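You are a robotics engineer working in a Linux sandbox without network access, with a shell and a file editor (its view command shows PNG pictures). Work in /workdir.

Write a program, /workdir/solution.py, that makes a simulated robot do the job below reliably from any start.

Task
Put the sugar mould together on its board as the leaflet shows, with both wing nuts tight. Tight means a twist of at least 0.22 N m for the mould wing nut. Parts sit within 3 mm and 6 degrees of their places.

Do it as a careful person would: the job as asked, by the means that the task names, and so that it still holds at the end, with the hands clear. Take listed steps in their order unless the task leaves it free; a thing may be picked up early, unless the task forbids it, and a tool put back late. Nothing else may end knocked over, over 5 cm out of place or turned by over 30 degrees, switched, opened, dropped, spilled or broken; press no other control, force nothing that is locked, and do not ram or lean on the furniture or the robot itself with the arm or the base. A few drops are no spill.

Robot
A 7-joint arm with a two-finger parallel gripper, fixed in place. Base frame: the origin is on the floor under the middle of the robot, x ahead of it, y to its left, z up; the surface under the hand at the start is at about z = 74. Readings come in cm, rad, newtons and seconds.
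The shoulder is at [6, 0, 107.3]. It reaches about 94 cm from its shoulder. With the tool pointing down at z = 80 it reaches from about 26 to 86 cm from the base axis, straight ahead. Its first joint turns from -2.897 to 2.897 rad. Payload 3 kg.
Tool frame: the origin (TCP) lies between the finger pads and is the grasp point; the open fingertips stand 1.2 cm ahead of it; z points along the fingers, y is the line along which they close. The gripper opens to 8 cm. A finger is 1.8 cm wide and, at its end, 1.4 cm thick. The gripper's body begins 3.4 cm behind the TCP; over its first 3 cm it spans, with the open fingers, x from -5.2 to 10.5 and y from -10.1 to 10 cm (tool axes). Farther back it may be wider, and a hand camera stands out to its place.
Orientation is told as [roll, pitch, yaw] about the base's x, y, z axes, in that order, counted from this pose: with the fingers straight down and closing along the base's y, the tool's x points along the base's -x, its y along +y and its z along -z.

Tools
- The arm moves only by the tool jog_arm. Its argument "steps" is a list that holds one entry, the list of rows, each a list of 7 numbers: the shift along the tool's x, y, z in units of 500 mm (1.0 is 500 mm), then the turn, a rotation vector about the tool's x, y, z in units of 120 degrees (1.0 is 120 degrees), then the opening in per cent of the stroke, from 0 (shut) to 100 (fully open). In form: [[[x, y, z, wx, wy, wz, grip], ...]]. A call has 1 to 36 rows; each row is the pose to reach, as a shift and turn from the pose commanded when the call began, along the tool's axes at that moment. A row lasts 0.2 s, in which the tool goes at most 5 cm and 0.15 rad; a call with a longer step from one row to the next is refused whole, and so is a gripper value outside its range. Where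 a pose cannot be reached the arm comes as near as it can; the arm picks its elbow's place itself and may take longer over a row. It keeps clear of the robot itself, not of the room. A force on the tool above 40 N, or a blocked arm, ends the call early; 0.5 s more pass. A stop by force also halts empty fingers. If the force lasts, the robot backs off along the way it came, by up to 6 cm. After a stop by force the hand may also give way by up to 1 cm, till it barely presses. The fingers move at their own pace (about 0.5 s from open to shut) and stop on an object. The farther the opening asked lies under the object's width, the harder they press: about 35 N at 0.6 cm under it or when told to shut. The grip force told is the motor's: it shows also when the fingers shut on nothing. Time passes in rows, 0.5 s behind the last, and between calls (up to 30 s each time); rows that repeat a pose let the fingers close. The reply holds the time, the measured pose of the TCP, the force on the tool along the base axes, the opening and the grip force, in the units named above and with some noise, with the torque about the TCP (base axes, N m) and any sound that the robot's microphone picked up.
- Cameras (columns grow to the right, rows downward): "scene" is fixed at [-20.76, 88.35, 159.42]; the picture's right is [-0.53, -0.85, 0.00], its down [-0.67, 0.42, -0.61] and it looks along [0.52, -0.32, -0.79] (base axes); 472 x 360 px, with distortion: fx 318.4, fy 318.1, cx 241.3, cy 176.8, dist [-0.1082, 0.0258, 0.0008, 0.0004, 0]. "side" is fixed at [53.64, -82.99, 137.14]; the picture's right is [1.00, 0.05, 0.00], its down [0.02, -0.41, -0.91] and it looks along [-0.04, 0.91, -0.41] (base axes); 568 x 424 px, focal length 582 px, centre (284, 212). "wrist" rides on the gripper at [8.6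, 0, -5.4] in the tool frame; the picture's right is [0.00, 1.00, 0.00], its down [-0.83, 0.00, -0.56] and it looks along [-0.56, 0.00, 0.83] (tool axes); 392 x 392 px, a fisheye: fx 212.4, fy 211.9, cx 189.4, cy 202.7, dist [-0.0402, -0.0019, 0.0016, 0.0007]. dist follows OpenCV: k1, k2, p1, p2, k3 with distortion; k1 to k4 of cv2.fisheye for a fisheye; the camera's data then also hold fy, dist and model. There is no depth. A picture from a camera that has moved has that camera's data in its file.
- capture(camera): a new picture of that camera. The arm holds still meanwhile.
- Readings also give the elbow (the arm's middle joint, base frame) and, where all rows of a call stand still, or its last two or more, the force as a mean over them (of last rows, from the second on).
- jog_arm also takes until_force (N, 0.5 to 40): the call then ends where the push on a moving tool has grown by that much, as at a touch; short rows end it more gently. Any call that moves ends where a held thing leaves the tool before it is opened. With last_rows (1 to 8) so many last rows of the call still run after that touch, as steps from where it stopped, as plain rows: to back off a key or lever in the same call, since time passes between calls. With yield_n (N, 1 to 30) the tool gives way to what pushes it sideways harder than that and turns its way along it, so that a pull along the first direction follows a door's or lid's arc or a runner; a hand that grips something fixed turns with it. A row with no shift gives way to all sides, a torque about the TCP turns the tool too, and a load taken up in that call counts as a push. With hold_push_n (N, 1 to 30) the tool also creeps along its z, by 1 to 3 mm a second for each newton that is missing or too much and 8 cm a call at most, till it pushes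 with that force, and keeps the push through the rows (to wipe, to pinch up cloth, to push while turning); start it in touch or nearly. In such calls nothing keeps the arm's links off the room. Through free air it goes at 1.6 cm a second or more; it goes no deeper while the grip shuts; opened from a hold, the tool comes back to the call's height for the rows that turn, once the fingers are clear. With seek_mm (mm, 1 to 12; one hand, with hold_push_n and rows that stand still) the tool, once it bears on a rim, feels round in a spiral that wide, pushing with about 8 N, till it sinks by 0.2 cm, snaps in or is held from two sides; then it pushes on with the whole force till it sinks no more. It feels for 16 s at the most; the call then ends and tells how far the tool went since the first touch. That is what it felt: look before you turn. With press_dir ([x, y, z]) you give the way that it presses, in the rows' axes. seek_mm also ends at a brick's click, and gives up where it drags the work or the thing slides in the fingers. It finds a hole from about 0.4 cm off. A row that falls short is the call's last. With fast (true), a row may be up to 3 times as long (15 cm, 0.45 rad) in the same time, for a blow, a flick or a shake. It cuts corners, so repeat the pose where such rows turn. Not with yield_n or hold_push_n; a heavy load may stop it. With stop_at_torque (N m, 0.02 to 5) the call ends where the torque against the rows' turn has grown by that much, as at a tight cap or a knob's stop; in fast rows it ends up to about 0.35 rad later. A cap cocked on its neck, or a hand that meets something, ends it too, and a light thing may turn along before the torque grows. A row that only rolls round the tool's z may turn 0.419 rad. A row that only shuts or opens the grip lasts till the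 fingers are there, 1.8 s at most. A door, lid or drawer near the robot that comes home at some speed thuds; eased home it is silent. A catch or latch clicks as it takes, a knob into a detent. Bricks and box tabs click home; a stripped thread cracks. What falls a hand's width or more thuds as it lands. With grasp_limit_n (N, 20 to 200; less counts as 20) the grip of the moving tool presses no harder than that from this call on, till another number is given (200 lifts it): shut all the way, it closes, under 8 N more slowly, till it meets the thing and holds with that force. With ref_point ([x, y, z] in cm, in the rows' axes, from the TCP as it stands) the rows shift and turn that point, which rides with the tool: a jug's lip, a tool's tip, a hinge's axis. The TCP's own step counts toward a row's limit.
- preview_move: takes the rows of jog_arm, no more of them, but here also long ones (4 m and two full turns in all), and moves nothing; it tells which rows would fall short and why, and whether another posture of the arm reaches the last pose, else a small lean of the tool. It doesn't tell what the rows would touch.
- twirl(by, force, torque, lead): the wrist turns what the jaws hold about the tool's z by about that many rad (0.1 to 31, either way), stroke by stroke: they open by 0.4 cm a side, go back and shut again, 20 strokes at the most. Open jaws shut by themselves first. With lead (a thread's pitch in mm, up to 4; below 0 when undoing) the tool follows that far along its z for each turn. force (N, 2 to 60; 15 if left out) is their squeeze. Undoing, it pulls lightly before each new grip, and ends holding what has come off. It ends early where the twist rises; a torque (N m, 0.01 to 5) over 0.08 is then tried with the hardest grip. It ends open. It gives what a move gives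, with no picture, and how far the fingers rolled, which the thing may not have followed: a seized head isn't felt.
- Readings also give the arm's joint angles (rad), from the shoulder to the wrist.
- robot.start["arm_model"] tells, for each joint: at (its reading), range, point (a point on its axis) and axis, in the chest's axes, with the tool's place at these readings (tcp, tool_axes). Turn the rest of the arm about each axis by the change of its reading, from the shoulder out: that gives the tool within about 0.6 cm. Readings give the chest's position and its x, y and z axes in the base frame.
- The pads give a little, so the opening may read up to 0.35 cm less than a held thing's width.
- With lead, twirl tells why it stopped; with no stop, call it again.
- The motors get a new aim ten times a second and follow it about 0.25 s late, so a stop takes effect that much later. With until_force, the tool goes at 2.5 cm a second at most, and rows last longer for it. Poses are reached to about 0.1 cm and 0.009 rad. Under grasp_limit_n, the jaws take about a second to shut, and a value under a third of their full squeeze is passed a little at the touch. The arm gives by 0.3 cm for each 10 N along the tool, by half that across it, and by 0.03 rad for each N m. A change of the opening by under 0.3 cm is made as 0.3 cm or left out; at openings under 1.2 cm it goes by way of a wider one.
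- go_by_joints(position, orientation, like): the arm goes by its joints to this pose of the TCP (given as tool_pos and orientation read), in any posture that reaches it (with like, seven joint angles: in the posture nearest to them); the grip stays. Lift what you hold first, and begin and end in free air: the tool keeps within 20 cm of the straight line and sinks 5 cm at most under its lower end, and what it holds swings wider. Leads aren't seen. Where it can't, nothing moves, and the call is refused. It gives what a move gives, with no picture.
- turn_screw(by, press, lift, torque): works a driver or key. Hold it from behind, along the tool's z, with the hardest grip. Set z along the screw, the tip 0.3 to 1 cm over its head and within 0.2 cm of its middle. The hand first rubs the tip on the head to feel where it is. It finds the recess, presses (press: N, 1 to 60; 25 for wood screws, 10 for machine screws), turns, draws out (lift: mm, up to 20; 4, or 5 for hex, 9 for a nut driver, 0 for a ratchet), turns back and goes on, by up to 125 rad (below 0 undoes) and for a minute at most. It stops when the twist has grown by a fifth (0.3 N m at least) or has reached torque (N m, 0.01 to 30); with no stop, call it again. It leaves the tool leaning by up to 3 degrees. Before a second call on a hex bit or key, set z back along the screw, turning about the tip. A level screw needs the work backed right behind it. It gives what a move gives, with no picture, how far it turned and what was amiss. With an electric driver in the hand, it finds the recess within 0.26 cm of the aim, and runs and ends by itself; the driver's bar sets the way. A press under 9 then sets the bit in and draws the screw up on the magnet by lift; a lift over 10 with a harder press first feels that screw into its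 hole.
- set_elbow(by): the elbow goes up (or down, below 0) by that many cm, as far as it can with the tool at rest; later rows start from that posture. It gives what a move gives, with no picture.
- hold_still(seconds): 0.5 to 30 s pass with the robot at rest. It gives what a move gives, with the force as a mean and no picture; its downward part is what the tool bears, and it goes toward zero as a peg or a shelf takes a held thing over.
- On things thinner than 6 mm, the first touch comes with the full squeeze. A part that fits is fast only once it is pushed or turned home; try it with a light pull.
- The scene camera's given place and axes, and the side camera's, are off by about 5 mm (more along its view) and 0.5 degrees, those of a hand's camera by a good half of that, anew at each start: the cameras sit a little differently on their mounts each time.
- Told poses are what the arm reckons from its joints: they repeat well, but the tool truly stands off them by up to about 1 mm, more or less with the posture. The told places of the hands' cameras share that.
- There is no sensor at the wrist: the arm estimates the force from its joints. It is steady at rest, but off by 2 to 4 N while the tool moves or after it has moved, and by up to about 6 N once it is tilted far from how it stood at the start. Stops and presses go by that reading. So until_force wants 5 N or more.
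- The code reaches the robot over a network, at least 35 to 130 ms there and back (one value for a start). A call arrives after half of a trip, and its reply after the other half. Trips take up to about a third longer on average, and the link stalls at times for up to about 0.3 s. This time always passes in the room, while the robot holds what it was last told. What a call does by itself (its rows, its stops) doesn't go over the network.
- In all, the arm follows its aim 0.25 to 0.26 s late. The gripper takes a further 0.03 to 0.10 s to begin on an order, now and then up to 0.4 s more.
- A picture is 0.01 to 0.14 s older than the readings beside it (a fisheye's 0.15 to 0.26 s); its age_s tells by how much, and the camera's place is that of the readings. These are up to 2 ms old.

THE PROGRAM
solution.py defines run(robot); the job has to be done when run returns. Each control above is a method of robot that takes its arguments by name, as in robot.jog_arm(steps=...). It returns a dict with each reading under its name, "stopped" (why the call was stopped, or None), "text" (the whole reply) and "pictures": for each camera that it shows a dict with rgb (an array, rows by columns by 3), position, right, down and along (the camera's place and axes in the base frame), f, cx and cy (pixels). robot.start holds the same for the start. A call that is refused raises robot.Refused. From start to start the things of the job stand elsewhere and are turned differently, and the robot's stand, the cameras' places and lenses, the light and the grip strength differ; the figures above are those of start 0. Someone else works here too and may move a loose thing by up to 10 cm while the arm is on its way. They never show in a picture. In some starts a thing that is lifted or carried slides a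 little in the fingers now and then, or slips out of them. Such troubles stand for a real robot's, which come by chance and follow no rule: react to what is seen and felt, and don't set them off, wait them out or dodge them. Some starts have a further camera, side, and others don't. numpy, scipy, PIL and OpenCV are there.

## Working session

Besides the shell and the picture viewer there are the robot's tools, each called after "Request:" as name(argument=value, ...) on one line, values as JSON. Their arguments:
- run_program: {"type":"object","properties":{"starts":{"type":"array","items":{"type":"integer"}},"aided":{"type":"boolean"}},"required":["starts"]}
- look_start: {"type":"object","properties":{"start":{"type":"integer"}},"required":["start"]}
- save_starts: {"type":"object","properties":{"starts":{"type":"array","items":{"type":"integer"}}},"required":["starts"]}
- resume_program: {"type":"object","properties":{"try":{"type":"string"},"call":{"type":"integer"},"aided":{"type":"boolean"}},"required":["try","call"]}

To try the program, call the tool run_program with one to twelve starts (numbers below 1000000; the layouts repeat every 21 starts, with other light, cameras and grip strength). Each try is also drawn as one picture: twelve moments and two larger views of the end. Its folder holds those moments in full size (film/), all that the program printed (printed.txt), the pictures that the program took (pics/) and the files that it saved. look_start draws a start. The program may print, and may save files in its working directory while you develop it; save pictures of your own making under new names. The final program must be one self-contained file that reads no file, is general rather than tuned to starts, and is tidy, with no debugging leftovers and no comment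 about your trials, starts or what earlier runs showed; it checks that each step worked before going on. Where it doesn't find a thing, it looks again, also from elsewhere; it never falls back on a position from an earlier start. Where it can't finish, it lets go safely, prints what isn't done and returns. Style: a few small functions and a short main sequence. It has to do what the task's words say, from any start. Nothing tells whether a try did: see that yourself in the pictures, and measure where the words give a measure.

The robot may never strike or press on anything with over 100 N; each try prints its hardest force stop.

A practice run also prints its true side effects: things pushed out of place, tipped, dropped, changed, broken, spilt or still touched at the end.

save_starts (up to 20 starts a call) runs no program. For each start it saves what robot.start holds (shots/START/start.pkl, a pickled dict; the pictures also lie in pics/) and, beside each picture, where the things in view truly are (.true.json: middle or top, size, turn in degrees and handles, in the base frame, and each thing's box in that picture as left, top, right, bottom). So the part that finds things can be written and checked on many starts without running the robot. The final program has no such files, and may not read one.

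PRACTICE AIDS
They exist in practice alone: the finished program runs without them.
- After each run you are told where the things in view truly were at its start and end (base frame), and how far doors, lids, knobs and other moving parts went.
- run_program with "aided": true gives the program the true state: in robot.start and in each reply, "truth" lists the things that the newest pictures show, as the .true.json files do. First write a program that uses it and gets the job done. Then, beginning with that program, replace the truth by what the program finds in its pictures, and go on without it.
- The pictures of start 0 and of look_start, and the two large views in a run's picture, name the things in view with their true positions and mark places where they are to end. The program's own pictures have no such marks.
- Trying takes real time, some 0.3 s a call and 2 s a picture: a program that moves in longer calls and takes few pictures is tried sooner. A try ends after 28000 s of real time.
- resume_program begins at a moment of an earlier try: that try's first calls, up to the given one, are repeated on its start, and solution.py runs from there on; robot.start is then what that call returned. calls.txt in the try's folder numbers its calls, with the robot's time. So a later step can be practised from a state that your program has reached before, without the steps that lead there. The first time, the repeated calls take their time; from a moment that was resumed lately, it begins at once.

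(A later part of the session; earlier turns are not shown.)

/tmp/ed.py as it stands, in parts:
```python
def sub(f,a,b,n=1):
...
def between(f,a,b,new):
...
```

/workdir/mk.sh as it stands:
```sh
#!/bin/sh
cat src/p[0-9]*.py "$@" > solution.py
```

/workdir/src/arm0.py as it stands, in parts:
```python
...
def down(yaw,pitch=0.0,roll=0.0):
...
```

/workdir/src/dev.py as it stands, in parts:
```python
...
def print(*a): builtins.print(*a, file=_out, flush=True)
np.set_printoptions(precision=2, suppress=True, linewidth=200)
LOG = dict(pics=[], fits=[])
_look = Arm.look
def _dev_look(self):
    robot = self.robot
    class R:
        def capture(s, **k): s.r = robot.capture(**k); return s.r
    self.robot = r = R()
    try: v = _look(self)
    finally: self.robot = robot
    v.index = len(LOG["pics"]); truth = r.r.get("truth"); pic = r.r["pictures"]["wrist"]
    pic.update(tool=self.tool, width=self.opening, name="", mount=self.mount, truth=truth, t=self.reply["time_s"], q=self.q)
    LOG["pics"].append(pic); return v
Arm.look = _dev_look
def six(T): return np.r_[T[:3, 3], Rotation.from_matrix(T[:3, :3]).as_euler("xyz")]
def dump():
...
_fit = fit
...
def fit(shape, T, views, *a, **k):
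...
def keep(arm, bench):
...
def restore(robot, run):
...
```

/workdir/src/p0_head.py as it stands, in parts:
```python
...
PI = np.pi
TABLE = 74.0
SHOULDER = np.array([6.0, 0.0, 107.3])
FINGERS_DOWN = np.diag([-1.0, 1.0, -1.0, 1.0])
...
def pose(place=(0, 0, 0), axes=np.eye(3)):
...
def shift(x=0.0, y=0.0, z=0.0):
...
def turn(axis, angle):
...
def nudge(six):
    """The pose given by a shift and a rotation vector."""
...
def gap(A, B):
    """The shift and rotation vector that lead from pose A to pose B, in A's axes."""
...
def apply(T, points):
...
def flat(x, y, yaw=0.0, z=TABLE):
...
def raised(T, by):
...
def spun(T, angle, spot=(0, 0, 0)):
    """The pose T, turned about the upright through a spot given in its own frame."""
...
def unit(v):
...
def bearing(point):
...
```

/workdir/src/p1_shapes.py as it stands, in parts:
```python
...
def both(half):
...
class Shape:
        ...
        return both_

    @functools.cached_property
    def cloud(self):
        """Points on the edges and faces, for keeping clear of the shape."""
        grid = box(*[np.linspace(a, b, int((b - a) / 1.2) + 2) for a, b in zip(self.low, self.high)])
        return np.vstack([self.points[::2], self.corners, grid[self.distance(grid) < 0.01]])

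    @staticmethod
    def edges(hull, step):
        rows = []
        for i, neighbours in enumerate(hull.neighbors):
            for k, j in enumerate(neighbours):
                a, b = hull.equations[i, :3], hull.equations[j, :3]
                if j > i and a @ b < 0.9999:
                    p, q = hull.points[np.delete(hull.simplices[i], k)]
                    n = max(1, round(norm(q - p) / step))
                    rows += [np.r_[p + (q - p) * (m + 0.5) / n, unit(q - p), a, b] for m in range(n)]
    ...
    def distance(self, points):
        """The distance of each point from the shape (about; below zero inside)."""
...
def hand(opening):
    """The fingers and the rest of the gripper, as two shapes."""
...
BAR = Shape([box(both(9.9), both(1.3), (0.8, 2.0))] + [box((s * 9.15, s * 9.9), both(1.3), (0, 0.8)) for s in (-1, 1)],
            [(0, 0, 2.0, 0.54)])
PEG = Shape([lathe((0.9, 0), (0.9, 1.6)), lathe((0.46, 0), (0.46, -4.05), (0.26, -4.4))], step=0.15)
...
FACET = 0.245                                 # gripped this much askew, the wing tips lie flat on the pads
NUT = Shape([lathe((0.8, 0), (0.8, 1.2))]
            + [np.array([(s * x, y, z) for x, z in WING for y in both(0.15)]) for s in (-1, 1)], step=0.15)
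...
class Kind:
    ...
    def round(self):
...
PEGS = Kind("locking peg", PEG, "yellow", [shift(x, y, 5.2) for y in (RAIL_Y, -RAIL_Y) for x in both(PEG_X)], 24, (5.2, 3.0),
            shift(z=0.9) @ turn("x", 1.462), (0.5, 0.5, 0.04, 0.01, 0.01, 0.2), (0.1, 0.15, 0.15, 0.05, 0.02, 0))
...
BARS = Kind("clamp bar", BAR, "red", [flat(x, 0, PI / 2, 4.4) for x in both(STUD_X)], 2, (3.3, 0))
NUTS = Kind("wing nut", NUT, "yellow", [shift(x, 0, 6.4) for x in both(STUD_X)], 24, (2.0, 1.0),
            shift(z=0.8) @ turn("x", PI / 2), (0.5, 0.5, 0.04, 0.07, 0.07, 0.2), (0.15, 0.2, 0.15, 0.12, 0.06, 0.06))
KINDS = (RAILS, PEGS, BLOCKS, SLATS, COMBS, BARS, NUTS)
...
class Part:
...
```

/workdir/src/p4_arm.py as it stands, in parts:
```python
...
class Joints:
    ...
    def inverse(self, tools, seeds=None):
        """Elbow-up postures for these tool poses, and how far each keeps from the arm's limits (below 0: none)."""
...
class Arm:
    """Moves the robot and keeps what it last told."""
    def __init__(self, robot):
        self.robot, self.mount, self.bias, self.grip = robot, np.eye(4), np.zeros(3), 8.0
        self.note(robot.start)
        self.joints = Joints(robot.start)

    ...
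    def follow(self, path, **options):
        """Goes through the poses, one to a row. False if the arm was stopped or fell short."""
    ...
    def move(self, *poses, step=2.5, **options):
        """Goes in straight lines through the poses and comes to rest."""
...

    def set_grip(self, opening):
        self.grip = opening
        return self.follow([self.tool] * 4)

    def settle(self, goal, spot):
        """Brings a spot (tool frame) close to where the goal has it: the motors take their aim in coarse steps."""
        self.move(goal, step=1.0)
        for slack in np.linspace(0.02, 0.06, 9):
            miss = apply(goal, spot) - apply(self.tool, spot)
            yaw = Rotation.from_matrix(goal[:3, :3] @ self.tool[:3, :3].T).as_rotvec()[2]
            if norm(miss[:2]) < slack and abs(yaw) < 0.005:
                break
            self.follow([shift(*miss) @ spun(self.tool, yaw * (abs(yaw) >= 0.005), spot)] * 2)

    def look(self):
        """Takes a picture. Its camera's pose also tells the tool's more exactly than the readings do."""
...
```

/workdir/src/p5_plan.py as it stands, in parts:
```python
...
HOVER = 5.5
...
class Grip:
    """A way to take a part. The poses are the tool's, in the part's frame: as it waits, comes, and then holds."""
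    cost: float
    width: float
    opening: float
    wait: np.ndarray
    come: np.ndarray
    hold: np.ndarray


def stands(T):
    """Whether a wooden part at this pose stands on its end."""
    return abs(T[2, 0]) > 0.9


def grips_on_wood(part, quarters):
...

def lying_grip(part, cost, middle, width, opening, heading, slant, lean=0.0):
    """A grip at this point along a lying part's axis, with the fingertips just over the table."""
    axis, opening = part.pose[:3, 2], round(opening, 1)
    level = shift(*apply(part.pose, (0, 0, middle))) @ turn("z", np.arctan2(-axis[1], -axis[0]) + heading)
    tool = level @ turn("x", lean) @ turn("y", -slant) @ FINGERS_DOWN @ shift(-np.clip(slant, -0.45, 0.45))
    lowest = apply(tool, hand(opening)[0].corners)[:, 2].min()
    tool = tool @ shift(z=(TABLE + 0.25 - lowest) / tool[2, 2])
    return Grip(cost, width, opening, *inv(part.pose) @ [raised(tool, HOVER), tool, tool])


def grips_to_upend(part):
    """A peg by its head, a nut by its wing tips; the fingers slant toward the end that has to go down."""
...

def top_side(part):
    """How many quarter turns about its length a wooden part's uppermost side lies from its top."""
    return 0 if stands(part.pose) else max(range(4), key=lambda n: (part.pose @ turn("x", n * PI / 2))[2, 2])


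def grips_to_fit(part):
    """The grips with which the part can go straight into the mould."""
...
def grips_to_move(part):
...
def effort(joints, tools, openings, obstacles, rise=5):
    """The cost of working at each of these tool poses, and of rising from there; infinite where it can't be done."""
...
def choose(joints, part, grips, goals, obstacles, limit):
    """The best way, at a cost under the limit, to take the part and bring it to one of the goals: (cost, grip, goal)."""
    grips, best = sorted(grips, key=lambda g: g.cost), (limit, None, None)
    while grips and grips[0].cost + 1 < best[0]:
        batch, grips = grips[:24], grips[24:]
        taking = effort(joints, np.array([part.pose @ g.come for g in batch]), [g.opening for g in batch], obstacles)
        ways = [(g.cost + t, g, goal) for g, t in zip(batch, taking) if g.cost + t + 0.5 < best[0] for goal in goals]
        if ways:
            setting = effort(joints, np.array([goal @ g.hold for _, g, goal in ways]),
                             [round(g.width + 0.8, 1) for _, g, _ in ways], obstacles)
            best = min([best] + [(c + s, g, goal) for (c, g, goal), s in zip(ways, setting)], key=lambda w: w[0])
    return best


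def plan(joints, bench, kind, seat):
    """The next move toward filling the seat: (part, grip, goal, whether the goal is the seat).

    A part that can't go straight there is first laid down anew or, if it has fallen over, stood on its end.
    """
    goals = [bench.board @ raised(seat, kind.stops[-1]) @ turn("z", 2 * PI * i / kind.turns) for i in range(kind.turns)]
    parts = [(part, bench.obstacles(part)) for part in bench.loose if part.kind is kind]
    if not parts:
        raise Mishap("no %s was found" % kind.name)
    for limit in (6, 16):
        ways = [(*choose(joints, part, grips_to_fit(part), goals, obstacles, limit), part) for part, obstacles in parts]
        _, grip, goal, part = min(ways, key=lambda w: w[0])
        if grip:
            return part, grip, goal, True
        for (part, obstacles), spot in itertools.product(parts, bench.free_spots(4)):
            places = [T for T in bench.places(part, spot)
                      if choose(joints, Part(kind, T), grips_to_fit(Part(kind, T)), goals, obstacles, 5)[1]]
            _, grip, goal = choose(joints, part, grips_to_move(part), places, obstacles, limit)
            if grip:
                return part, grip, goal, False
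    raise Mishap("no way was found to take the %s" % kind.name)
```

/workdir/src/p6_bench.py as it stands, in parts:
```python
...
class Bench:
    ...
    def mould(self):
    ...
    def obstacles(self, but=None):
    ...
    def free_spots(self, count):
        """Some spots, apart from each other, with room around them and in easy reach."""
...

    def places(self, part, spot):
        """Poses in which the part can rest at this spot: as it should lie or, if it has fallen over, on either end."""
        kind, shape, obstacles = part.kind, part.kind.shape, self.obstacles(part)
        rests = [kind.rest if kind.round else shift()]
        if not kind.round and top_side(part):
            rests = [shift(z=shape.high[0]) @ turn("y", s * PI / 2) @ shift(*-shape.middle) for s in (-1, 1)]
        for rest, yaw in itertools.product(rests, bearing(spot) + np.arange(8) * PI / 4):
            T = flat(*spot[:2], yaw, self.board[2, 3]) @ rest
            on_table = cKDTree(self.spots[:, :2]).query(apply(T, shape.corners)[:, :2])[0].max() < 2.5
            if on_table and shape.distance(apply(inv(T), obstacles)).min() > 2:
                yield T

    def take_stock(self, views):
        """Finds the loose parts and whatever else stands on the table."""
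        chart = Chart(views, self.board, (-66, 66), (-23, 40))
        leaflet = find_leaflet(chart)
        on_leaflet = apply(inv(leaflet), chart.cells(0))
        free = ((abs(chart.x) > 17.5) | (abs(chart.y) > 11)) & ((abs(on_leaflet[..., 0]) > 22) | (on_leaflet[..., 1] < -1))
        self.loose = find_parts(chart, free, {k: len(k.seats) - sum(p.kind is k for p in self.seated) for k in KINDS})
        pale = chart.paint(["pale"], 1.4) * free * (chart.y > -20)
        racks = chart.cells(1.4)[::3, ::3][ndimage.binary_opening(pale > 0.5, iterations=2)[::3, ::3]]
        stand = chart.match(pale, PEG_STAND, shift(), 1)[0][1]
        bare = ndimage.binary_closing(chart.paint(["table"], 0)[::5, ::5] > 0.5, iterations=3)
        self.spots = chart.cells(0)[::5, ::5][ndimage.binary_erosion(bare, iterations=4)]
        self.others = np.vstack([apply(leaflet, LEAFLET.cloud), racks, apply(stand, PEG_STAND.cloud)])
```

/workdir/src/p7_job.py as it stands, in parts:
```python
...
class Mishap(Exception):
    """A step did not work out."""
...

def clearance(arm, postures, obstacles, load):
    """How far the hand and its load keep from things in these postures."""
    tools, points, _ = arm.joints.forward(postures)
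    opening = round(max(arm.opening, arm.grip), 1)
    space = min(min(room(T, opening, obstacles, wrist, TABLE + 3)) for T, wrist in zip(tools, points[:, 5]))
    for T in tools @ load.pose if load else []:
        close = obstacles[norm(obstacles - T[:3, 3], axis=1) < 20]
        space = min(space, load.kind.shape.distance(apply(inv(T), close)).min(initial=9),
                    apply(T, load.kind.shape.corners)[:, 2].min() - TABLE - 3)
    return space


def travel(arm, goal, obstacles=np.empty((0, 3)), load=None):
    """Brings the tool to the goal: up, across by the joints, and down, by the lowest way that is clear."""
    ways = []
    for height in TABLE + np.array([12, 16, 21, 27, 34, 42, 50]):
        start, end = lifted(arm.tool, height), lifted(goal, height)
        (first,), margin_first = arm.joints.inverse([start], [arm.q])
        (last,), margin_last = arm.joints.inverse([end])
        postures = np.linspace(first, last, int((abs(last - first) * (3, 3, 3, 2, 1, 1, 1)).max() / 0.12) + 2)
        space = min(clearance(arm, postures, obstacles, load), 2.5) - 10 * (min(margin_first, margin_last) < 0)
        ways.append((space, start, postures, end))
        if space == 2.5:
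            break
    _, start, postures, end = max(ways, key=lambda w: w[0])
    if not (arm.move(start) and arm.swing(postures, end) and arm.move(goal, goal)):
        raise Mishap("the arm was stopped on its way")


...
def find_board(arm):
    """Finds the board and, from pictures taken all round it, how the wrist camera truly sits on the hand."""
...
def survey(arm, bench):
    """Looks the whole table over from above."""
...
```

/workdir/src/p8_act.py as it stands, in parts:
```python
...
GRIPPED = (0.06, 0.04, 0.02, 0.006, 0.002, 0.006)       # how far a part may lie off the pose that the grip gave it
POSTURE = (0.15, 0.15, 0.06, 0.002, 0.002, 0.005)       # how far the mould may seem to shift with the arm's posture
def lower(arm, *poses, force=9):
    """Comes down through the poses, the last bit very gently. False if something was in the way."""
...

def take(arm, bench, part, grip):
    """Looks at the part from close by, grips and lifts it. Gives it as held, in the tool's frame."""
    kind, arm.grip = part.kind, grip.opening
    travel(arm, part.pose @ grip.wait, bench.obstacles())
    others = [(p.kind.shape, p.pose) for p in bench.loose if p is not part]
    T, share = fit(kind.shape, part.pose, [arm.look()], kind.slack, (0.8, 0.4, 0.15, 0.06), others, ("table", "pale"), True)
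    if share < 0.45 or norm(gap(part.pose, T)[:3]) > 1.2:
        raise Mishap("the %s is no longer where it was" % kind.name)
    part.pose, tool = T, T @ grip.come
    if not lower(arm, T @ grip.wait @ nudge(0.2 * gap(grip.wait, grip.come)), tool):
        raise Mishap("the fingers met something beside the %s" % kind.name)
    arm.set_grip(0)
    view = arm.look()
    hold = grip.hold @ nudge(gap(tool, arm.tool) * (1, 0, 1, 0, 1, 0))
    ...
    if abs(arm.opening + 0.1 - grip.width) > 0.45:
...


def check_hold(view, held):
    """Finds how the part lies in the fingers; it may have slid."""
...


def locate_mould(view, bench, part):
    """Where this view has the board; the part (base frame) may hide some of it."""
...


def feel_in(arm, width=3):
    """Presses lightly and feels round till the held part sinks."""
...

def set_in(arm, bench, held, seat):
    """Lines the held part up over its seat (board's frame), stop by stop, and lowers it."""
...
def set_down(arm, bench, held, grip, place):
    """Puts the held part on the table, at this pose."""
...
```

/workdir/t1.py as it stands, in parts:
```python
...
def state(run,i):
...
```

```bash
cd /workdir
cat > t2.py <<'E'
exec(open('t1.py').read())
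for s in (49,51,44,45,42):
    b=state('017_start%d'%s,-1)
    for p in b.loose:
        G=list(grips_to_upend(p)); O=b.obstacles(p)
        tk=effort(J,np.array([p.pose@g.come for g in G]),[g.opening for g in G],O)
        print(s,'uv',apply(inv(b.board),p.pose[:3,3])[:2].round(0),'r %.0f'%norm(p.pose[:2,3]-SHOULDER[:2]),'take',np.minimum(tk.reshape(8,4).min(1),99).round(1))
    for seat in NUTS.seats:
        goals=[b.board@raised(seat,.8)@turn('z',2*PI*i/24) for i in range(24)]
        print('      set',np.array([min(99,*effort(J,np.array([goal@g.hold for goal in goals]),[4.9]*24,O)) for g in G[::2]]).reshape(8,2).min(1).round(1))
E
python t2.py
```

```text
49 uv [24.  5.] r 51 take [99. 99. 99. 99. 99. 99. 99. 99.]
49 uv [ 55. -16.] r 44 take [99.   1.2  1.   0.9  0.9  0.9  0.9  0.9]
      set [ 0.6  0.6  0.6  0.9  0.6  0.8 99.  99. ]
      set [ 0.6  0.5  0.5  0.7  0.6  0.8  2.1 99. ]
51 uv [55.  6.] r 72 take [99.   1.3  0.7  0.7  0.9  0.7  0.7  0.7]
51 uv [48. 25.] r 84 take [99. 99. 99. 99. 99. 99. 99. 99.]
      set [ 0.7  0.5  0.5  0.7  0.7  0.7  1.8 99. ]
      set [ 0.7  0.5  0.5  0.6  0.6  0.7  1.5 99. ]
44 uv [35. 13.] r 63 take [0.8 0.7 0.7 0.7 0.9 0.8 0.7 0.7]
44 uv [ 4. 17.] r 63 take [99. 99. 99. 99. 99. 99. 99. 99.]
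      set [ 0.6  0.5  0.5  0.7  0.6  0.7  2.5 99. ]
      set [ 0.6  0.5  0.5  0.7  0.5  0.7  2.4 99. ]
45 uv [52. 15.] r 79 take [99. 99. 99. 99. 99. 99. 99. 99.]
45 uv [15. 16.] r 69 take [99.  99.  99.  99.  99.  99.  99.   1.3]
      set [ 0.7  0.5  0.6  0.8  0.7  0.8 99.  99. ]
      set [ 0.7  0.5  0.5  0.6  0.5  0.7  1.4 99. ]
42 uv [54.  6.] r 81 take [99. 99. 99. 99. 99. 99. 99. 99.]
42 uv [28.  8.] r 72 take [99.  99.   1.2  0.8  1.   0.7  0.7  0.7]
      set [ 0.7  0.7  0.7  0.9  2.  99.  99.  99. ]
      set [ 0.7  0.5  0.6  0.7  0.5  0.6  1.3 99. ]
```

```bash
cd /workdir && cat > src/x8.py <<'E'


def roll_of(T): return np.arcsin(T[2,0])
def refit(arm,part):
    v=arm.look(); T0=part.pose@turn('z',-roll_of(part.pose)*np.sign(part.pose[2,1])); side=T0[:3,0]
    res=[_fit(NUT,shift(*(-a*.8*side*np.sign(T0[2,1])))@T0@turn('z',a),[v],(.3,.3,.04,.07,.07,.2),(.8,.4,.15,.06),(),('table','pale'),True) for a in (-.3,0,.3)]
    T,s=max(res,key=lambda r:r[1]); print('      roll %.2f'%roll_of(T),[round(float(r[1]),2) for r in res],(T-part.pose)[:3,3]); part.pose=T


def run(robot):
    try:
        arm,bench=restore(robot,'017')
        kind=NUTS; seat=kind.seats[0]
        part=min(bench.loose,key=lambda p:-norm(p.pose[:2,3]-SHOULDER[:2]))
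        spot=bench.free_spots(1)[0]; places=list(bench.places(part,spot))
        _,grip,goal=choose(arm.joints,part,grips_to_move(part),places,bench.obstacles(part),16)
        held=take(arm,bench,part,grip); set_down(arm,bench,held,grip,goal); part=bench.loose[-1]; refit(arm,part)
        for mode in ('press','tips','press','axial','axial','press','tips0','press','axial0','axial0','press','tips0','press'):
            print(mode,arm.reply['time_s'])
            T0=part.pose@turn('z',-roll_of(part.pose)*np.sign(part.pose[2,1]))
            args={'press':(1.65,2.4,2.6,0),'tips':(1.65,4.1,5.6,FACET),'axial':(.7,1.4,4.2,PI/2)}[mode.strip('0')]
            G=[lying_grip(part,0,*args[:3],args[3]+e,0) for e in (0,PI)]
            g=G[np.argmax(arm.joints.inverse([part.pose@g.hold for g in G])[1])]
            arm.grip=g.opening; travel(arm,part.pose@g.wait,bench.obstacles()); refit(arm,part)
            if mode=='press':
                T=part.pose@g.hold; T[2,3]=bench.board[2,3]+.95+1.2
                ok=lower(arm,raised(T,.8),raised(T,-.05),force=7); print('   ',ok,arm.tool[2,3]-T[2,3],arm.reply['contact_force'])
                arm.move(raised(arm.tool,1),step=.2); arm.move(part.pose@g.wait); refit(arm,part); continue
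            r=roll_of(part.pose)
            if abs(r)>.12 and mode.startswith('tips'): continue
            lower(arm,part.pose@g.hold); arm.set_grip(0); v=arm.look(); T,s=_fit(NUT,part.pose,[v],(.2,.2,.2,.05,.05,.05),(.4,.2,.1,.05)); held=Part(kind,inv(arm.tool)@T); print('    width',arm.opening,'%.2f'%s,'roll %.2f'%roll_of(T))
            arm.move(raised(arm.tool,2)); T0=T@turn('z',-roll_of(T)*np.sign(T[2,1])); T0[2,3]=bench.board[2,3]+.8
            arm.move(raised(T0,1)@inv(held.pose))
            ok=lower(arm,raised(arm.tool,-(arm.tool@held.pose)[2,3]+T0[2,3]+(.05 if mode[-1]=='0' else -.1)),force=7); print('    ',ok,(arm.tool@held.pose)[2,3]-T0[2,3],arm.reply['contact_force'])
            part.pose=arm.tool@held.pose; arm.set_grip(g.opening); arm.move(raised(arm.tool,HOVER),step=.7); refit(arm,part)
    finally: dump()
E
sh mk.sh src/dev.py src/x8.py
```

```text
(no output)
```

Request:
resume_program(try="017_start43", call=521)

```text
start 43: the program ran to its end; ended at 974 s after 131 calls; force stops 0; side effects: none; picture: runs/029_start43/film.png
truly, at the start (base frame, cm): side rail middle [10.8, 64.5, 75.6], turned 47.0 degrees; end block middle [74.3, 51.3, 75.4], turned -120.0 degrees; long comb middle [0.0, 76.3, 75.8], turned 30.0 degrees; red clamp bar middle [11.5, 45.3, 75.0], turned 39.0 degrees; side rail middle [8.1, 68.8, 75.6], turned 44.0 degrees; end block middle [55.5, 33.9, 75.4], turned -45.0 degrees; long comb middle [2.0, 72.8, 75.8], turned 30.0 degrees; red clamp bar middle [26.5, 28.6, 75.0], turned -143.0 degrees; cross slat middle [42.9, 22.4, 75.8], turned -45.0 degrees; cross slat middle [66.5, 7.3, 75.4], turned 164.0 degrees; cross slat middle [48.6, 16.8, 75.8], turned -45.0 degrees; cross slat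 middle [51.4, 13.9, 75.8], turned -45.0 degrees; cross slat middle [43.2, 29.2, 75.4], turned -34.0 degrees; yellow locking peg middle [43.7, 6.7, 74.7], turned 48.0 degrees; yellow locking peg middle [63.6, 48.5, 74.7], turned 133.0 degrees; yellow locking peg middle [77.7, 16.2, 74.7], turned -14.0 degrees
truly, at the end (base frame, cm): side rail middle [37.0, 54.1, 77.6], turned 135.0 degrees; end block middle [41.0, 39.0, 77.8], turned 135.0 degrees; long comb middle [33.2, 50.2, 77.8], turned 135.0 degrees; red clamp bar middle [22.1, 58.0, 79.4], turned 135.0 degrees; side rail middle [25.8, 42.9, 77.6], turned -45.0 degrees; end block middle [21.9, 58.0, 77.8], turned -45.0 degrees; long comb middle [29.7, 46.8, 77.8], turned -45.0 degrees; red clamp bar middle [41.0, 38.9, 79.4], turned -45.0 degrees; cross slat middle [34.4, 45.5, 77.8], turned -45.0 degrees; cross slat middle [25.5, 54.5, 77.8], turned -45.0 degrees; cross slat middle [31.4, 48.5, 77.8], turned 135.0 degrees; cross slat middle [28.5, 51.5, 77.8], turned 135.0 degrees; cross slat middle [37.4, 42.6, 77.8], turned -45.0 degrees; yellow locking peg middle [32.6, 58.6, 77.9], turned 112.0 degrees; yellow locking peg middle [21.4, 47.3, 77.9], turned 88.0 degrees; yellow locking peg middle [41.5, 49.6, 77.9], turned 76.0 degrees
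```

```bash
cd /workdir && cut -c1-160 $(ls -d runs/*_start43 | tail -1)/log.txt
```

```text
    #0 take NUT 0.71 [ 0.03 -0.    0.06] [  5  -7 -25]
    #1 take NUT 0.66 [ 0.05  0.01 -0.04] [-26 -12  -4]
    #2 check_hold NUT 0.62 [-0.01  0.01 -0.  ] [ -7 -11  -1]
    #2 check_hold NUT 0.57 [-0.02  0.01  0.  ] [0 0 0]
      roll 0.30 [0.19, 0.49, 0.67] [ 0.08 -0.27 -0.  ]
press 803.0
      roll 0.29 [0.38, 0.42, 0.71] [ 0.01 -0.04  0.01]
    True 0.11782865617558969 [-1.3, 0.5, 1.4]
      roll -0.29 [0.66, 0.38, 0.27] [-0.02  0.39 -0.  ]
tips 813.9
      roll -0.29 [0.67, 0.37, 0.27] [0.01 0.04 0.01]
press 818.0
      roll -0.32 [0.61, 0.39, 0.45] [-0.01  0.03 -0.  ]
    True 0.0840381881677672 [-0.4, 0.4, 1.9]
      roll -0.30 [0.71, 0.4, 0.37] [-0.04  0.06  0.01]
axial 829.1
      roll -0.30 [0.59, 0.5, 0.29] [-0.08  0.04 -0.02]
    width 1.42 0.39 roll -0.27
    !! t=849.9 stopped in row 7: the force on the tool changed by as much as was aske [] [0.8, 0.8, 1.4] 1.42
     False 0.22845343471833246 [0.8, 0.8, 1.4]
      roll 0.26 [0.36, 0.38, 0.56] [ 0.07 -0.36  0.02]
axial 853.9
      roll 0.26 [0.46, 0.44, 0.74] [0.01 0.04 0.02]
    width 1.42 0.60 roll 0.24
    !! t=872.0 stopped in row 4: the force on the tool changed by as much as was aske [] [0.8, 0.7, 2.3] 1.42
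     False 0.3534376444021632 [0.8, 0.7, 2.3]
      roll -0.31 [0.5, 0.29, 0.28] [-0.    0.11 -0.01]
press 875.9
      roll -0.32 [0.61, 0.3, 0.22] [-0.14  0.16 -0.02]
    !! t=885.3 stopped in row 16: the force on the tool changed by as much as was ask [] [0.3, 0.6, 1.6] 2.61
    False 0.16838370760224564 [0.3, 0.6, 1.6]
      roll -0.30 [0.66, 0.37, 0.31] [-0.03  0.14 -0.01]
tips0 888.4
      roll -0.32 [0.72, 0.42, 0.38] [-0.01 -0.05  0.  ]
press 892.6
      roll -0.33 [0.63, 0.31, 0.37] [-0.02  0.05 -0.02]
    True 0.09013324503317222 [-2.4, -0.7, 4.7]
      roll -0.33 [0.71, 0.44, 0.38] [ 0.02  0.09 -0.02]
axial0 903.7
      roll -0.32 [0.53, 0.44, 0.26] [ 0.07 -0.17 -0.01]
    width 1.45 0.37 roll -0.35
    !! t=924.5 stopped in row 7: the force on the tool changed by as much as was aske [] [1.9, 0.1, -0.5] 1.45
     False 0.4113681451103446 [1.9, 0.1, -0.5]
      roll 0.24 [0.48, 0.45, 0.52] [-0.02 -0.3   0.02]
axial0 928.4
      roll 0.24 [0.26, 0.43, 0.6] [0.01 0.1  0.04]
    width 1.49 0.48 roll 0.25
    !! t=942.3 stopped in row 4: the force on the tool changed by as much as was aske [] [0.0, 0.2, 1.7] 1.49
     False 0.5844731318019569 [0.0, 0.2, 1.7]
      roll -0.32 [0.41, 0.27, 0.31] [0.15 0.42 0.02]
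press 946.2
      roll -0.33 [0.57, 0.34, 0.25] [-0.18  0.35 -0.05]
    !! t=955.9 stopped in row 16: the force on the tool changed by as much as was ask [] [-1.3, 0.7, 0.6] 2.57
    False 0.1541555605978857 [-1.3, 0.7, 0.6]
      roll -0.34 [0.61, 0.39, 0.36] [ 0.02  0.17 -0.01]
tips0 958.8
      roll -0.35 [0.6, 0.34, 0.3] [ 0.   -0.09 -0.02]
press 962.9
      roll -0.34 [0.64, 0.33, 0.38] [0.03 0.05 0.  ]
    True 0.15911277974474558 [-0.8, 0.4, 3.3]
      roll -0.33 [0.57, 0.4, 0.41] [ 0.04  0.12 -0.  ]
```

```bash
cd /workdir
cp -r src v/src_ctx4a && python - <<'E'
exec(open('/workdir/ed.py').read())
sub('p1_shapes.py','24, (2.0, 1.0),','24, (2.0, 0.8),')
sub('p1_shapes.py','''    @staticmethod
    def edges(hull''','''    def resting(self, T):
        """The pose, turned like T, in which the shape rests on a level top with its middle over the origin."""
        T = pose(axes=T[:3, :3])
        return shift(*-apply(T, self.middle)[:2], -apply(T, self.corners)[:, 2].min()) @ T

    @staticmethod
    def edges(hull''')
between('p5_plan.py','def lying_grip','def top_side','''def round_grip(part, cost, middle, width, opening, heading, slant, lean=0.0):
    """A grip at this point on a peg's or nut's axis, as deep as the table allows."""
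    axis, opening, by_tips = part.pose[:3, 2], round(opening, 1), part.kind is NUTS and width > 4
    across = unit(np.cross(axis, (0, 0, 1)))
    if by_tips:
        across = part.pose[:3, 0] * (1 if part.pose[:3, 0] @ across > 0 else -1)
    frame = pose(apply(part.pose, (0, 0, middle)), np.c_[-axis, across, np.cross(across, axis)])
    tool = frame @ turn("z", heading) @ turn("x", lean) @ turn("y", -slant) @ FINGERS_DOWN
    tool, steep = tool @ shift(np.clip(tool[2, 0], -0.45, 0.45)), max(-tool[2, 2], 0.01)
    back = max(0.2, (TABLE + 0.3 * steep - apply(tool, hand(opening)[0].corners)[:, 2].min()) / steep)
    tool, up = tool @ shift(z=-back), unit((0, 0, 1) - tool[2, 1] * tool[:3, 1])
    cost += 100 * (steep < 0.6 or back > (0.95 if by_tips else 1.05))
    return Grip(cost, width, opening, *inv(part.pose) @ [shift(*HOVER * up) @ tool, tool, tool])


def grips_to_upend(part):
    """A peg by its head, a nut by its wing tips; the fingers slant toward the end that has to go down."""
    middle, width, skews = (0.8, 1.8, [0]) if part.kind is PEGS else (1.65, 4.1, both(FACET))
    for slant, end, skew, play in itertools.product((0, 0.15, 0.3, 0.45, 0.58, 0.7, 1.1, 1.5), (0, PI), skews, (1.5, 0.8)):
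        cost = 2 * max(0, 0.7 - slant) + 0.4 / play
        yield round_grip(part, cost, middle, width, width + play, end + skew, slant * np.cos(end))


def grips_to_fetch(part):
    """Any grip that serves to carry a lying peg or nut: (cost, point on its axis, width, span to clear, heading)."""
    holds = ([(0, 0.8, 1.8, 1.8, 0), (0.7, -1.4, 0.9, 0.9, 0), (1.0, -2.9, 0.9, 0.9, 0), (1.5, -1.4, 6.0, 6.0, PI / 2)]
             if part.kind is PEGS else [(0, 1.65, 4.1, 4.1, skew) for skew in both(FACET)] + [(1.0, 0.7, 1.45, 2.8, PI / 2)])
    for (cost, middle, width, span, heading), end, slant, lean, play in itertools.product(
            holds, (0, PI), np.arange(-2, 5) * 0.18, (0, -0.15, 0.15), (1.4, 0.7)):
        if not lean or span < 3:
            extra = 2 * abs(slant) + 10 * abs(lean) + 0.4 / play
            yield round_grip(part, cost + extra, middle, width, span + play, heading + end, slant, lean)


''')
sub('p5_plan.py','''    hold: np.ndarray

''','''    hold: np.ndarray


def release(kind, width):
    """How far the fingers open to let go of a part in the mould."""
    return round(width + (1.8 if kind.round else 0.8), 1)

''')
sub('p5_plan.py','[round(g.width + 0.8, 1) for _, g, _ in ways]','[release(part.kind, g.width) for _, g, _ in ways]')
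sub('p5_plan.py','''        for (part, obstacles), spot in itertools.product(parts, bench.free_spots(4)):
            places = [T for T in bench.places(part, spot)
                      if choose(joints, Part(kind, T), grips_to_fit(Part(kind, T)), goals, obstacles, 5)[1]]
            _, grip, goal = choose(joints, part, grips_to_move(part), places, obstacles, limit)
            if grip:
                return part, grip, goal, False
''','''        for part, obstacles in parts:
            for places in bench.places(part):
                places = [T for T in places
                          if choose(joints, Part(kind, T), grips_to_fit(Part(kind, T)), goals, obstacles, 5)[1]]
                _, grip, goal = choose(joints, part, grips_to_move(part), places, obstacles, limit)
                if grip:
                    return part, grip, goal, False
''')
between('p6_bench.py','    def places(','    def take_stock','''    def places_at(self, spot, part, rests):
        """The poses in which the part has room to rest at this spot."""
        shape, obstacles, table = part.kind.shape, self.obstacles(part), cKDTree(self.spots[:, :2])
        poses = [flat(*spot[:2], bearing(spot) + n * PI / 4, self.board[2, 3]) @ shape.resting(rest)
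                 for rest in rests for n in range(8)]
        return [T for T in poses if table.query(apply(T, shape.corners)[:, :2])[0].max() < 2.5
                and shape.distance(apply(inv(T), obstacles)).min() > 2]

    def places(self, part):
        """Sets of poses in which the part can be laid down anew.

        A nut goes on a clamp bar: on the table it would roll till one wing tip is out of reach. A wooden part that has
        fallen over is stood on its end.
        """
        kind, bars = part.kind, [self.board @ p.pose for p in self.seated if p.kind is BARS]
        level = turn("z", -np.arctan2(part.pose[1, 2], part.pose[0, 2])) @ part.pose
        if kind is NUTS and bars:
            yield [bar @ flat(x, 0, yaw, BAR.high[2]) @ NUT.resting(level) for bar in bars for x in both(4.9) for yaw in (0, PI)]
            return
        rests = [level] if kind.round else [turn("y", a) for a in both(PI / 2)] if top_side(part) else [shift()]
        for spot in self.free_spots(4):
            yield self.places_at(spot, part, rests)

''')
between('p8_act.py','def take(','def check_hold','''def rolled(T, angle):
    """The pose of a lying nut after it has rolled on by this angle."""
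    foot = T[:3, 3] - (0, 0, 0.8)
    return nudge(np.r_[foot, angle * T[:3, 2]]) @ shift(*-foot) @ T


def approach(arm, bench, part, grip):
    """Waits over the part and looks at it from close by. False if it lies so differently that the grip won't do."""
    kind, arm.grip = part.kind, grip.opening
    travel(arm, part.pose @ grip.wait, bench.obstacles())
    view, others = arm.look(), [(p.kind.shape, p.pose) for p in bench.loose if p is not part]
    guesses = [rolled(part.pose, n * 0.3) for n in range(-2, 3)] if kind is NUTS else [part.pose]
    reaches = (0.8, 0.4, 0.15, 0.06) if part.pose[2, 3] < TABLE + 5 else (0.3, 0.15, 0.06)
    T, share = max((fit(kind.shape, T, [view], kind.slack, reaches, others, ("table", "pale"), True) for T in guesses),
                   key=lambda f: f[1])
    moved, part.pose = gap(part.pose, T), T
    if share < 0.45 or norm(moved[:3]) > 1.2:
        raise Mishap("the %s is no longer where it was" % kind.name)
    return norm(moved[:3]) < 0.6 and norm(moved[3:]) < 0.15


def take(arm, bench, part, grip):
    """Comes down on the part, grips and lifts it."""
    kind, tool = part.kind, part.pose @ grip.come
    if not lower(arm, part.pose @ grip.wait @ nudge(0.2 * gap(grip.wait, grip.come)), tool):
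        if norm((arm.tool - tool)[:3, 3]) > 0.3:
            raise Mishap("the fingers met something beside the %s" % kind.name)
        arm.move(raised(arm.tool, 0.15))
    arm.set_grip(0)
    if abs(arm.opening + 0.1 - grip.width) > 0.45:
        raise Mishap("the fingers missed the %s" % kind.name)
    view = arm.look()
    hold = grip.hold @ nudge(gap(tool, arm.tool) * (1, 0, 1, 0, 1, 0))
    T, _ = fit(kind.shape, arm.tool @ inv(hold), [view], kind.slide if kind.round else GRIPPED, (0.2, 0.1, 0.05))
    bench.loose.remove(part)
    arm.held = Part(kind, inv(arm.tool) @ T)
    if not arm.move(raised(arm.tool, HOVER), step=1.0):
        raise Mishap("the %s did not come up" % kind.name)


''')
between('p8_act.py','def check_hold','def locate_mould','''def check_hold(arm):
    """Looks how the part lies in the fingers, for it may have slid. Gives the view."""
    view, held = arm.look(), arm.held
    kind, T = held.kind, view.tool @ held.pose
    if arm.opening < 0.3:
        raise Mishap("the %s slipped out of the fingers" % kind.name)
    slid, slid_share = fit(kind.shape, T, [view], kind.slide, (0.5, 0.3, 0.3, 0.15, 0.06, 0.04))
    firm, share = fit(kind.shape, T, [view], GRIPPED, (0.2, 0.1, 0.05))
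    held.pose = inv(view.tool) @ (slid if kind.round or slid_share > share + 0.12 else firm)
    return view


''')
between('p8_act.py','def set_in(',None,'''def line_up(arm, bench, seat, height):
    """Brings the held part to this height over its seat (board's frame). Gives the seat as seen from there."""
    held = arm.held
    for _ in range(3):
        view = check_hold(arm)
        seen = locate_mould(view, bench, Part(held.kind, arm.tool @ held.pose)) @ seat
        goal, foot = raised(seen, height) @ inv(held.pose), apply(held.pose, (0, 0, held.kind.shape.low[2]))
        if norm((apply(goal, foot) - apply(arm.tool, foot))[:2]) < 0.05 and norm(gap(goal, arm.tool)[3:]) < 0.012:
            break
        arm.settle(goal, foot)
    return seen


def set_in(arm, bench, seat):
    """Lowers the held part into its seat (board's frame), lining it up at each stop."""
    held, stops = arm.held, arm.held.kind.stops

    def above(stop):
        return (arm.tool @ held.pose - seen)[2, 3] - stop

    travel(arm, bench.board @ raised(seat, stops[0]) @ inv(held.pose), bench.obstacles())
    for stop, next_stop in zip(stops, stops[1:]):
        seen = line_up(arm, bench, seat, stop)
        lower(arm, raised(arm.tool, -above(next_stop) - 0.15 * (next_stop == stops[-1])))
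        trace("down", above(next_stop), gap(raised(seen, next_stop), arm.tool @ held.pose))
        for _ in range(3):
            if above(next_stop) > 0.25:
                feel_in(arm)
                check_hold(arm)
                trace("felt", above(next_stop), gap(raised(seen, next_stop), arm.tool @ held.pose))
        if above(next_stop) > 0.3:
            arm.move(raised(arm.tool, stops[0] - above(0)), step=0.5)
            raise Mishap("the %s would not go in" % held.kind.name)


def let_go(arm, opening):
    """Opens the fingers and draws them off, first the way they point."""
    arm.set_grip(opening)
    arm.held, off = None, arm.tool @ shift(z=-2.5)
    arm.move(off, raised(off, HOVER - 2.5), step=0.8)


def set_down(arm, bench, place, opening):
    """Lays the held part down at this pose."""
    held = arm.held
    travel(arm, raised(place, 2) @ inv(held.pose), bench.obstacles())
    check_hold(arm)
    arm.settle(raised(place, 1) @ inv(held.pose), held.pose[:3, 3])
    lower(arm, raised(arm.tool, -1.1), force=7)
    bench.loose.append(Part(held.kind, shift(*(arm.tool @ held.pose - place)[:2, 3]) @ place))
    let_go(arm, opening)


def press_home(arm, bench, top):
    """Pushes down on this point (board's frame) with the shut fingers."""
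    top, arm.grip = apply(bench.board, top), 0.0
    tool = flat(*top[:2], bearing(top), top[2] + 1.2) @ FINGERS_DOWN
    travel(arm, raised(tool, 4.5), bench.obstacles())
    lower(arm, raised(tool, -0.25), force=25)
    arm.move(raised(tool, 4))


def inspect(arm, bench, part, spread):
    """Looks at a part in the mould. Gives the board's pose, the part's in the board's frame, and the share of edges seen."""
    view = arm.look()
    board = locate_mould(view, bench, Part(part.kind, bench.board @ part.pose))
    T, share = fit(part.kind.shape, board @ part.pose, [view], spread, (0.3, 0.15, 0.06, 0.04), [(bench.mould(), board)])
    return board, inv(board) @ T, share
''')
sub('p4_arm.py','''self.robot, self.mount, self.bias, self.grip = robot, np.eye(4), np.zeros(3), 8.0
''','''self.robot, self.mount, self.bias, self.grip = robot, np.eye(4), np.zeros(3), 8.0
        self.held = None                    # the part in the fingers, in the tool's frame
''')
sub('p4_arm.py','''            if norm(miss[:2]) < slack and abs(yaw) < 0.005:
                break
            self.follow([shift(*miss) @ spun(self.tool, yaw * (abs(yaw) >= 0.005), spot)] * 2)
''','''            if norm(miss[:2]) < slack and abs(yaw) < 0.005:
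                break
            self.move(shift(*miss) @ spun(self.tool, yaw * (abs(yaw) >= 0.005), spot))
''')
sub('p4_arm.py','''    def set_grip(''','''    def roll(self, angle, step=0.4, **options):
        """Turns about the tool's z."""
        turns = np.linspace(0, angle, int(abs(angle) / step) + 2)[1:]
        return self.follow([self.tool @ turn("z", a) for a in turns], **options)

    def set_grip(''')
sub('p7_job.py','def clearance(arm, postures, obstacles, load):','def clearance(arm, postures, obstacles):')
sub('p7_job.py','    opening = round(max(arm.opening, arm.grip), 1)\n','    opening, load = round(max(arm.opening, arm.grip), 1), arm.held\n')
sub('p7_job.py','def travel(arm, goal, obstacles=np.empty((0, 3)), load=None):','def travel(arm, goal, obstacles=np.empty((0, 3))):')
sub('p7_job.py','clearance(arm, postures, obstacles, load), 2.5','clearance(arm, postures, obstacles), 2.5')
open('src/p9_main.py','w').write('''

# ---------------------------------------------------------------- the wing nuts

FORK, FORK_OPEN = 2.2, 5.4      # openings that take the hub between the fingers, and that clear the wings
TWIST = 0.45                    # N m


def fork_at(seen, nut):
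    """The tool's pose with a finger on either side of the hub; seen is the board's pose, nut the nut's in it."""
    return seen @ flat(*nut[:2, 3], np.arctan2(nut[1, 0], nut[0, 0]), nut[2, 3] + 1.65) @ FINGERS_DOWN


def sight_nut(arm, bench, nut):
    """Updates the height and turn of a nut on its stud. Gives the board's pose."""
    board, nut.pose, share = inspect(arm, bench, nut, (0, 0, 0.2, 0, 0, 0.2))
    trace("nut", nut.pose[2, 3] - NUTS.seats[0][2, 3], share)
    if share < 0.3:
        raise Mishap("the wing nut does not sit on its stud")
    return board


def stroke(arm, slowly):
    """Turns the nut on by its wings, as far as the wrist goes. True if it came tight on the way."""
    arm.set_grip(FORK)
    sweep = arm.joints.high[6] - 0.5 - arm.q[6]
    arm.roll(sweep, 0.14 if slowly else 0.4, stop_at_torque=TWIST)
    tight = bool(arm.reply["stopped"]) and arm.reply["finger_force"] > 6
    trace("stroke", arm.reply["finger_force"], arm.reply["moment"], arm.q[6])
    if tight:
        arm.roll(0.1, 0.04)
        trace("tight", arm.reply["finger_force"], arm.reply["moment"])
    arm.roll(-0.7)
    arm.set_grip(FORK_OPEN)
    return tight


def screw_down(arm, bench, nut):
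    """Runs a nut down its stud and tightens it. The fingers push on its wings like a fork."""
    seat, arm.grip = NUTS.seats[0][2, 3], FORK_OPEN
    forks = [fork_at(bench.board, nut.pose @ turn("z", a)) for a in (0, PI)]
    travel(arm, raised(forks[arm.joints.inverse(forks)[1].argmax()], 3), bench.obstacles())
    for _ in range(22):
        tool = fork_at(sight_nut(arm, bench, nut), nut.pose)
        back = -((gap(tool, arm.tool)[5]) % PI)
        back += PI * np.ceil((arm.joints.low[6] + 0.3 - arm.q[6] - back) / PI)
        arm.roll(back)
        tool = min(tool, tool @ turn("z", PI), key=lambda T: abs(gap(arm.tool, T)[5]))
        arm.move(tool, step=0.5)
        tight = stroke(arm, nut.pose[2, 3] < seat + 0.2)
        nut.pose = flat(*nut.pose[:2, 3], np.arctan2(*(inv(bench.board) @ arm.tool)[1::-1, 0]), max(seat, nut.pose[2, 3] - 0.06))
        if tight:
            sight_nut(arm, bench, nut)
            let_go(arm, FORK_OPEN)
            if nut.pose[2, 3] > seat + 0.15:
                raise Mishap("the wing nut jams before it is down")
            return
    raise Mishap("the wing nut does not come tight")


# ---------------------------------------------------------------- the job

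def fetch(arm, bench, kind, seat):
    """Gets a part into the fingers such that it can go to the seat. Gives the seat, turned to suit, and the grip."""
    for _ in range(8):
        part, grip, goal, direct = plan(arm.joints, bench, kind, seat)
        trace("plan", arm, bench, kind, grip, direct)
        if approach(arm, bench, part, grip):
            take(arm, bench, part, grip)
            if direct:
                return raised(inv(bench.board) @ goal, -kind.stops[-1]), grip
            set_down(arm, bench, goal, grip.opening)
    raise Mishap("the %s could not be taken the right way" % kind.name)


def install(arm, bench, kind, seat):
    """Puts one part in its seat and checks that it sits there."""
    seat, grip = fetch(arm, bench, kind, seat)
    set_in(arm, bench, seat)
    let_go(arm, release(kind, grip.width))
    part = Part(kind, seat)
    if kind is PEGS:
        press_home(arm, bench, apply(seat, (0, 0, PEG.high[2])))
    if kind is NUTS:
        part.pose = raised(seat, kind.stops[-1])
        screw_down(arm, bench, part)
    else:
        _, T, share = inspect(arm, bench, part, (0.1, 0.1, 0.05, 0.01, 0.005, 0.01 * (kind is not PEGS)))
        trace("seat", gap(seat, T), share)
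        if share < 0.45 or norm(gap(seat, T)[:3]) > 0.3:
            raise Mishap("the %s does not sit in its place" % kind.name)
    bench.seated.append(part)


def recover(arm, bench):
    """Frees the hand and looks the table over again."""
    let_go(arm, min(8.0, arm.opening + 1.5))
    survey(arm, bench)


def assemble(arm, bench):
    for kind in KINDS:
        for seat in kind.seats[sum(p.kind is kind for p in bench.seated):]:
            for tries_left in (3, 2, 1, 0):
                try:
                    install(arm, bench, kind, seat)
                    break
                except Mishap as mishap:
                    trace("mishap", arm, mishap)
                    if not tries_left:
                        raise
                    recover(arm, bench)
''')
s=open('src/dev.py').read()
s+='''def trace(what, *a):
    if what == "plan":
        arm, bench, kind, grip, direct = a; keep(arm, bench)
        print(kind.name, "cost %.1f" % grip.cost, "t", arm.reply["time_s"], "direct" if direct else "RELAY", "w", grip.width, grip.opening, grip.hold[:3, 3], grip.hold[:3, 2], "call", LOG["calls"])
    elif what == "mishap":
        arm, e = a; print("MISHAP", e, arm.reply["time_s"], arm.tool[:3, 3], arm.opening, "call", LOG["calls"]); arm.look()
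    else: print("   ", what, *[x * (1, 1, 1, 1e3, 1e3, 1e3) if np.shape(x) == (6,) else "%.2f" % x if np.ndim(x) == 0 else x for x in a])
'''
s=s.replace("    v.index = len(LOG","    LOG['calls'] = LOG.get('calls', 0) + 1\n    v.index = len(LOG").replace("LOG = dict(pics=[], fits=[])","LOG = dict(pics=[], fits=[], calls=-1)")
s=s.replace('def six(T): return np.r_[T[:3, 3], Rotation.from_matrix(T[:3, :3]).as_euler("xyz")]','import warnings; warnings.simplefilter("ignore")\ndef six(T): return np.r_[T[:3, 3], Rotation.from_matrix(T[:3, :3]).as_euler("xyz")]')
open('src/dev.py','w').write(s)
open('src/xr.py','w').write('''

def run(robot):
    try:
        if robot.start["time_s"] > 1: arm, bench = restore(robot, RESUME)
        else: arm = Arm(robot); bench = Bench(find_board(arm)); survey(arm, bench)
        try: assemble(arm, bench)
        except Mishap as e: builtins.print("NOT DONE", e)
        keep(arm, bench)
    finally: dump()
RESUME = "017"
''')
E
sh mk.sh src/dev.py src/xr.py; time python t1.py
```

```text
43 True 0.8 pick z,x -0.9 -0.44 set [ 0.83  0.36 -0.42] 0.87
43 True 0.8 pick z,x -0.9 0.44 set [-0.83  0.36 -0.42] -0.87
49 True 0.3 pick z,x -0.76 0.65 set [ 0.65 -0.43 -0.62] -0.74
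49 False 1.3 pick z,x -1.0 -0.0 set [ 0.    0.01 -1.  ] 0.0
51 True 0.3 pick z,x -0.76 0.65 set [ 0.65 -0.43 -0.62] -0.74
51 False 2.0 pick z,x -0.94 -0.35 set [-0.35  0.01 -0.94] -0.35
44 True 0.3 pick z,x -0.77 0.64 set [ 0.65 -0.43 -0.62] -0.74
44 False 1.0 pick z,x -0.94 0.35 set [ 0.11 -0.33 -0.94] 0.35
45 False 0.6 pick z,x -0.98 -0.19 set [-0.04 -0.18 -0.98] -0.19
45 False 0.3 pick z,x -1.0 -0.0 set [-0.01  0.   -1.  ] -0.0
55 True 0.3 pick z,x -0.76 0.65 set [ 0.65 -0.43 -0.62] -0.74
55 True 0.3 pick z,x -0.77 0.64 set [-0.74  0.25 -0.62] -0.74
42 True 1.4 pick z,x -0.99 -0.13 set [ 0.96  0.22 -0.14] 0.96
42 False 0.6 pick z,x -0.98 0.22 set [ 0.05 -0.22 -0.98] 0.22
real	1m37.588s
user	3m2.078s
sys	0m6.004s
```

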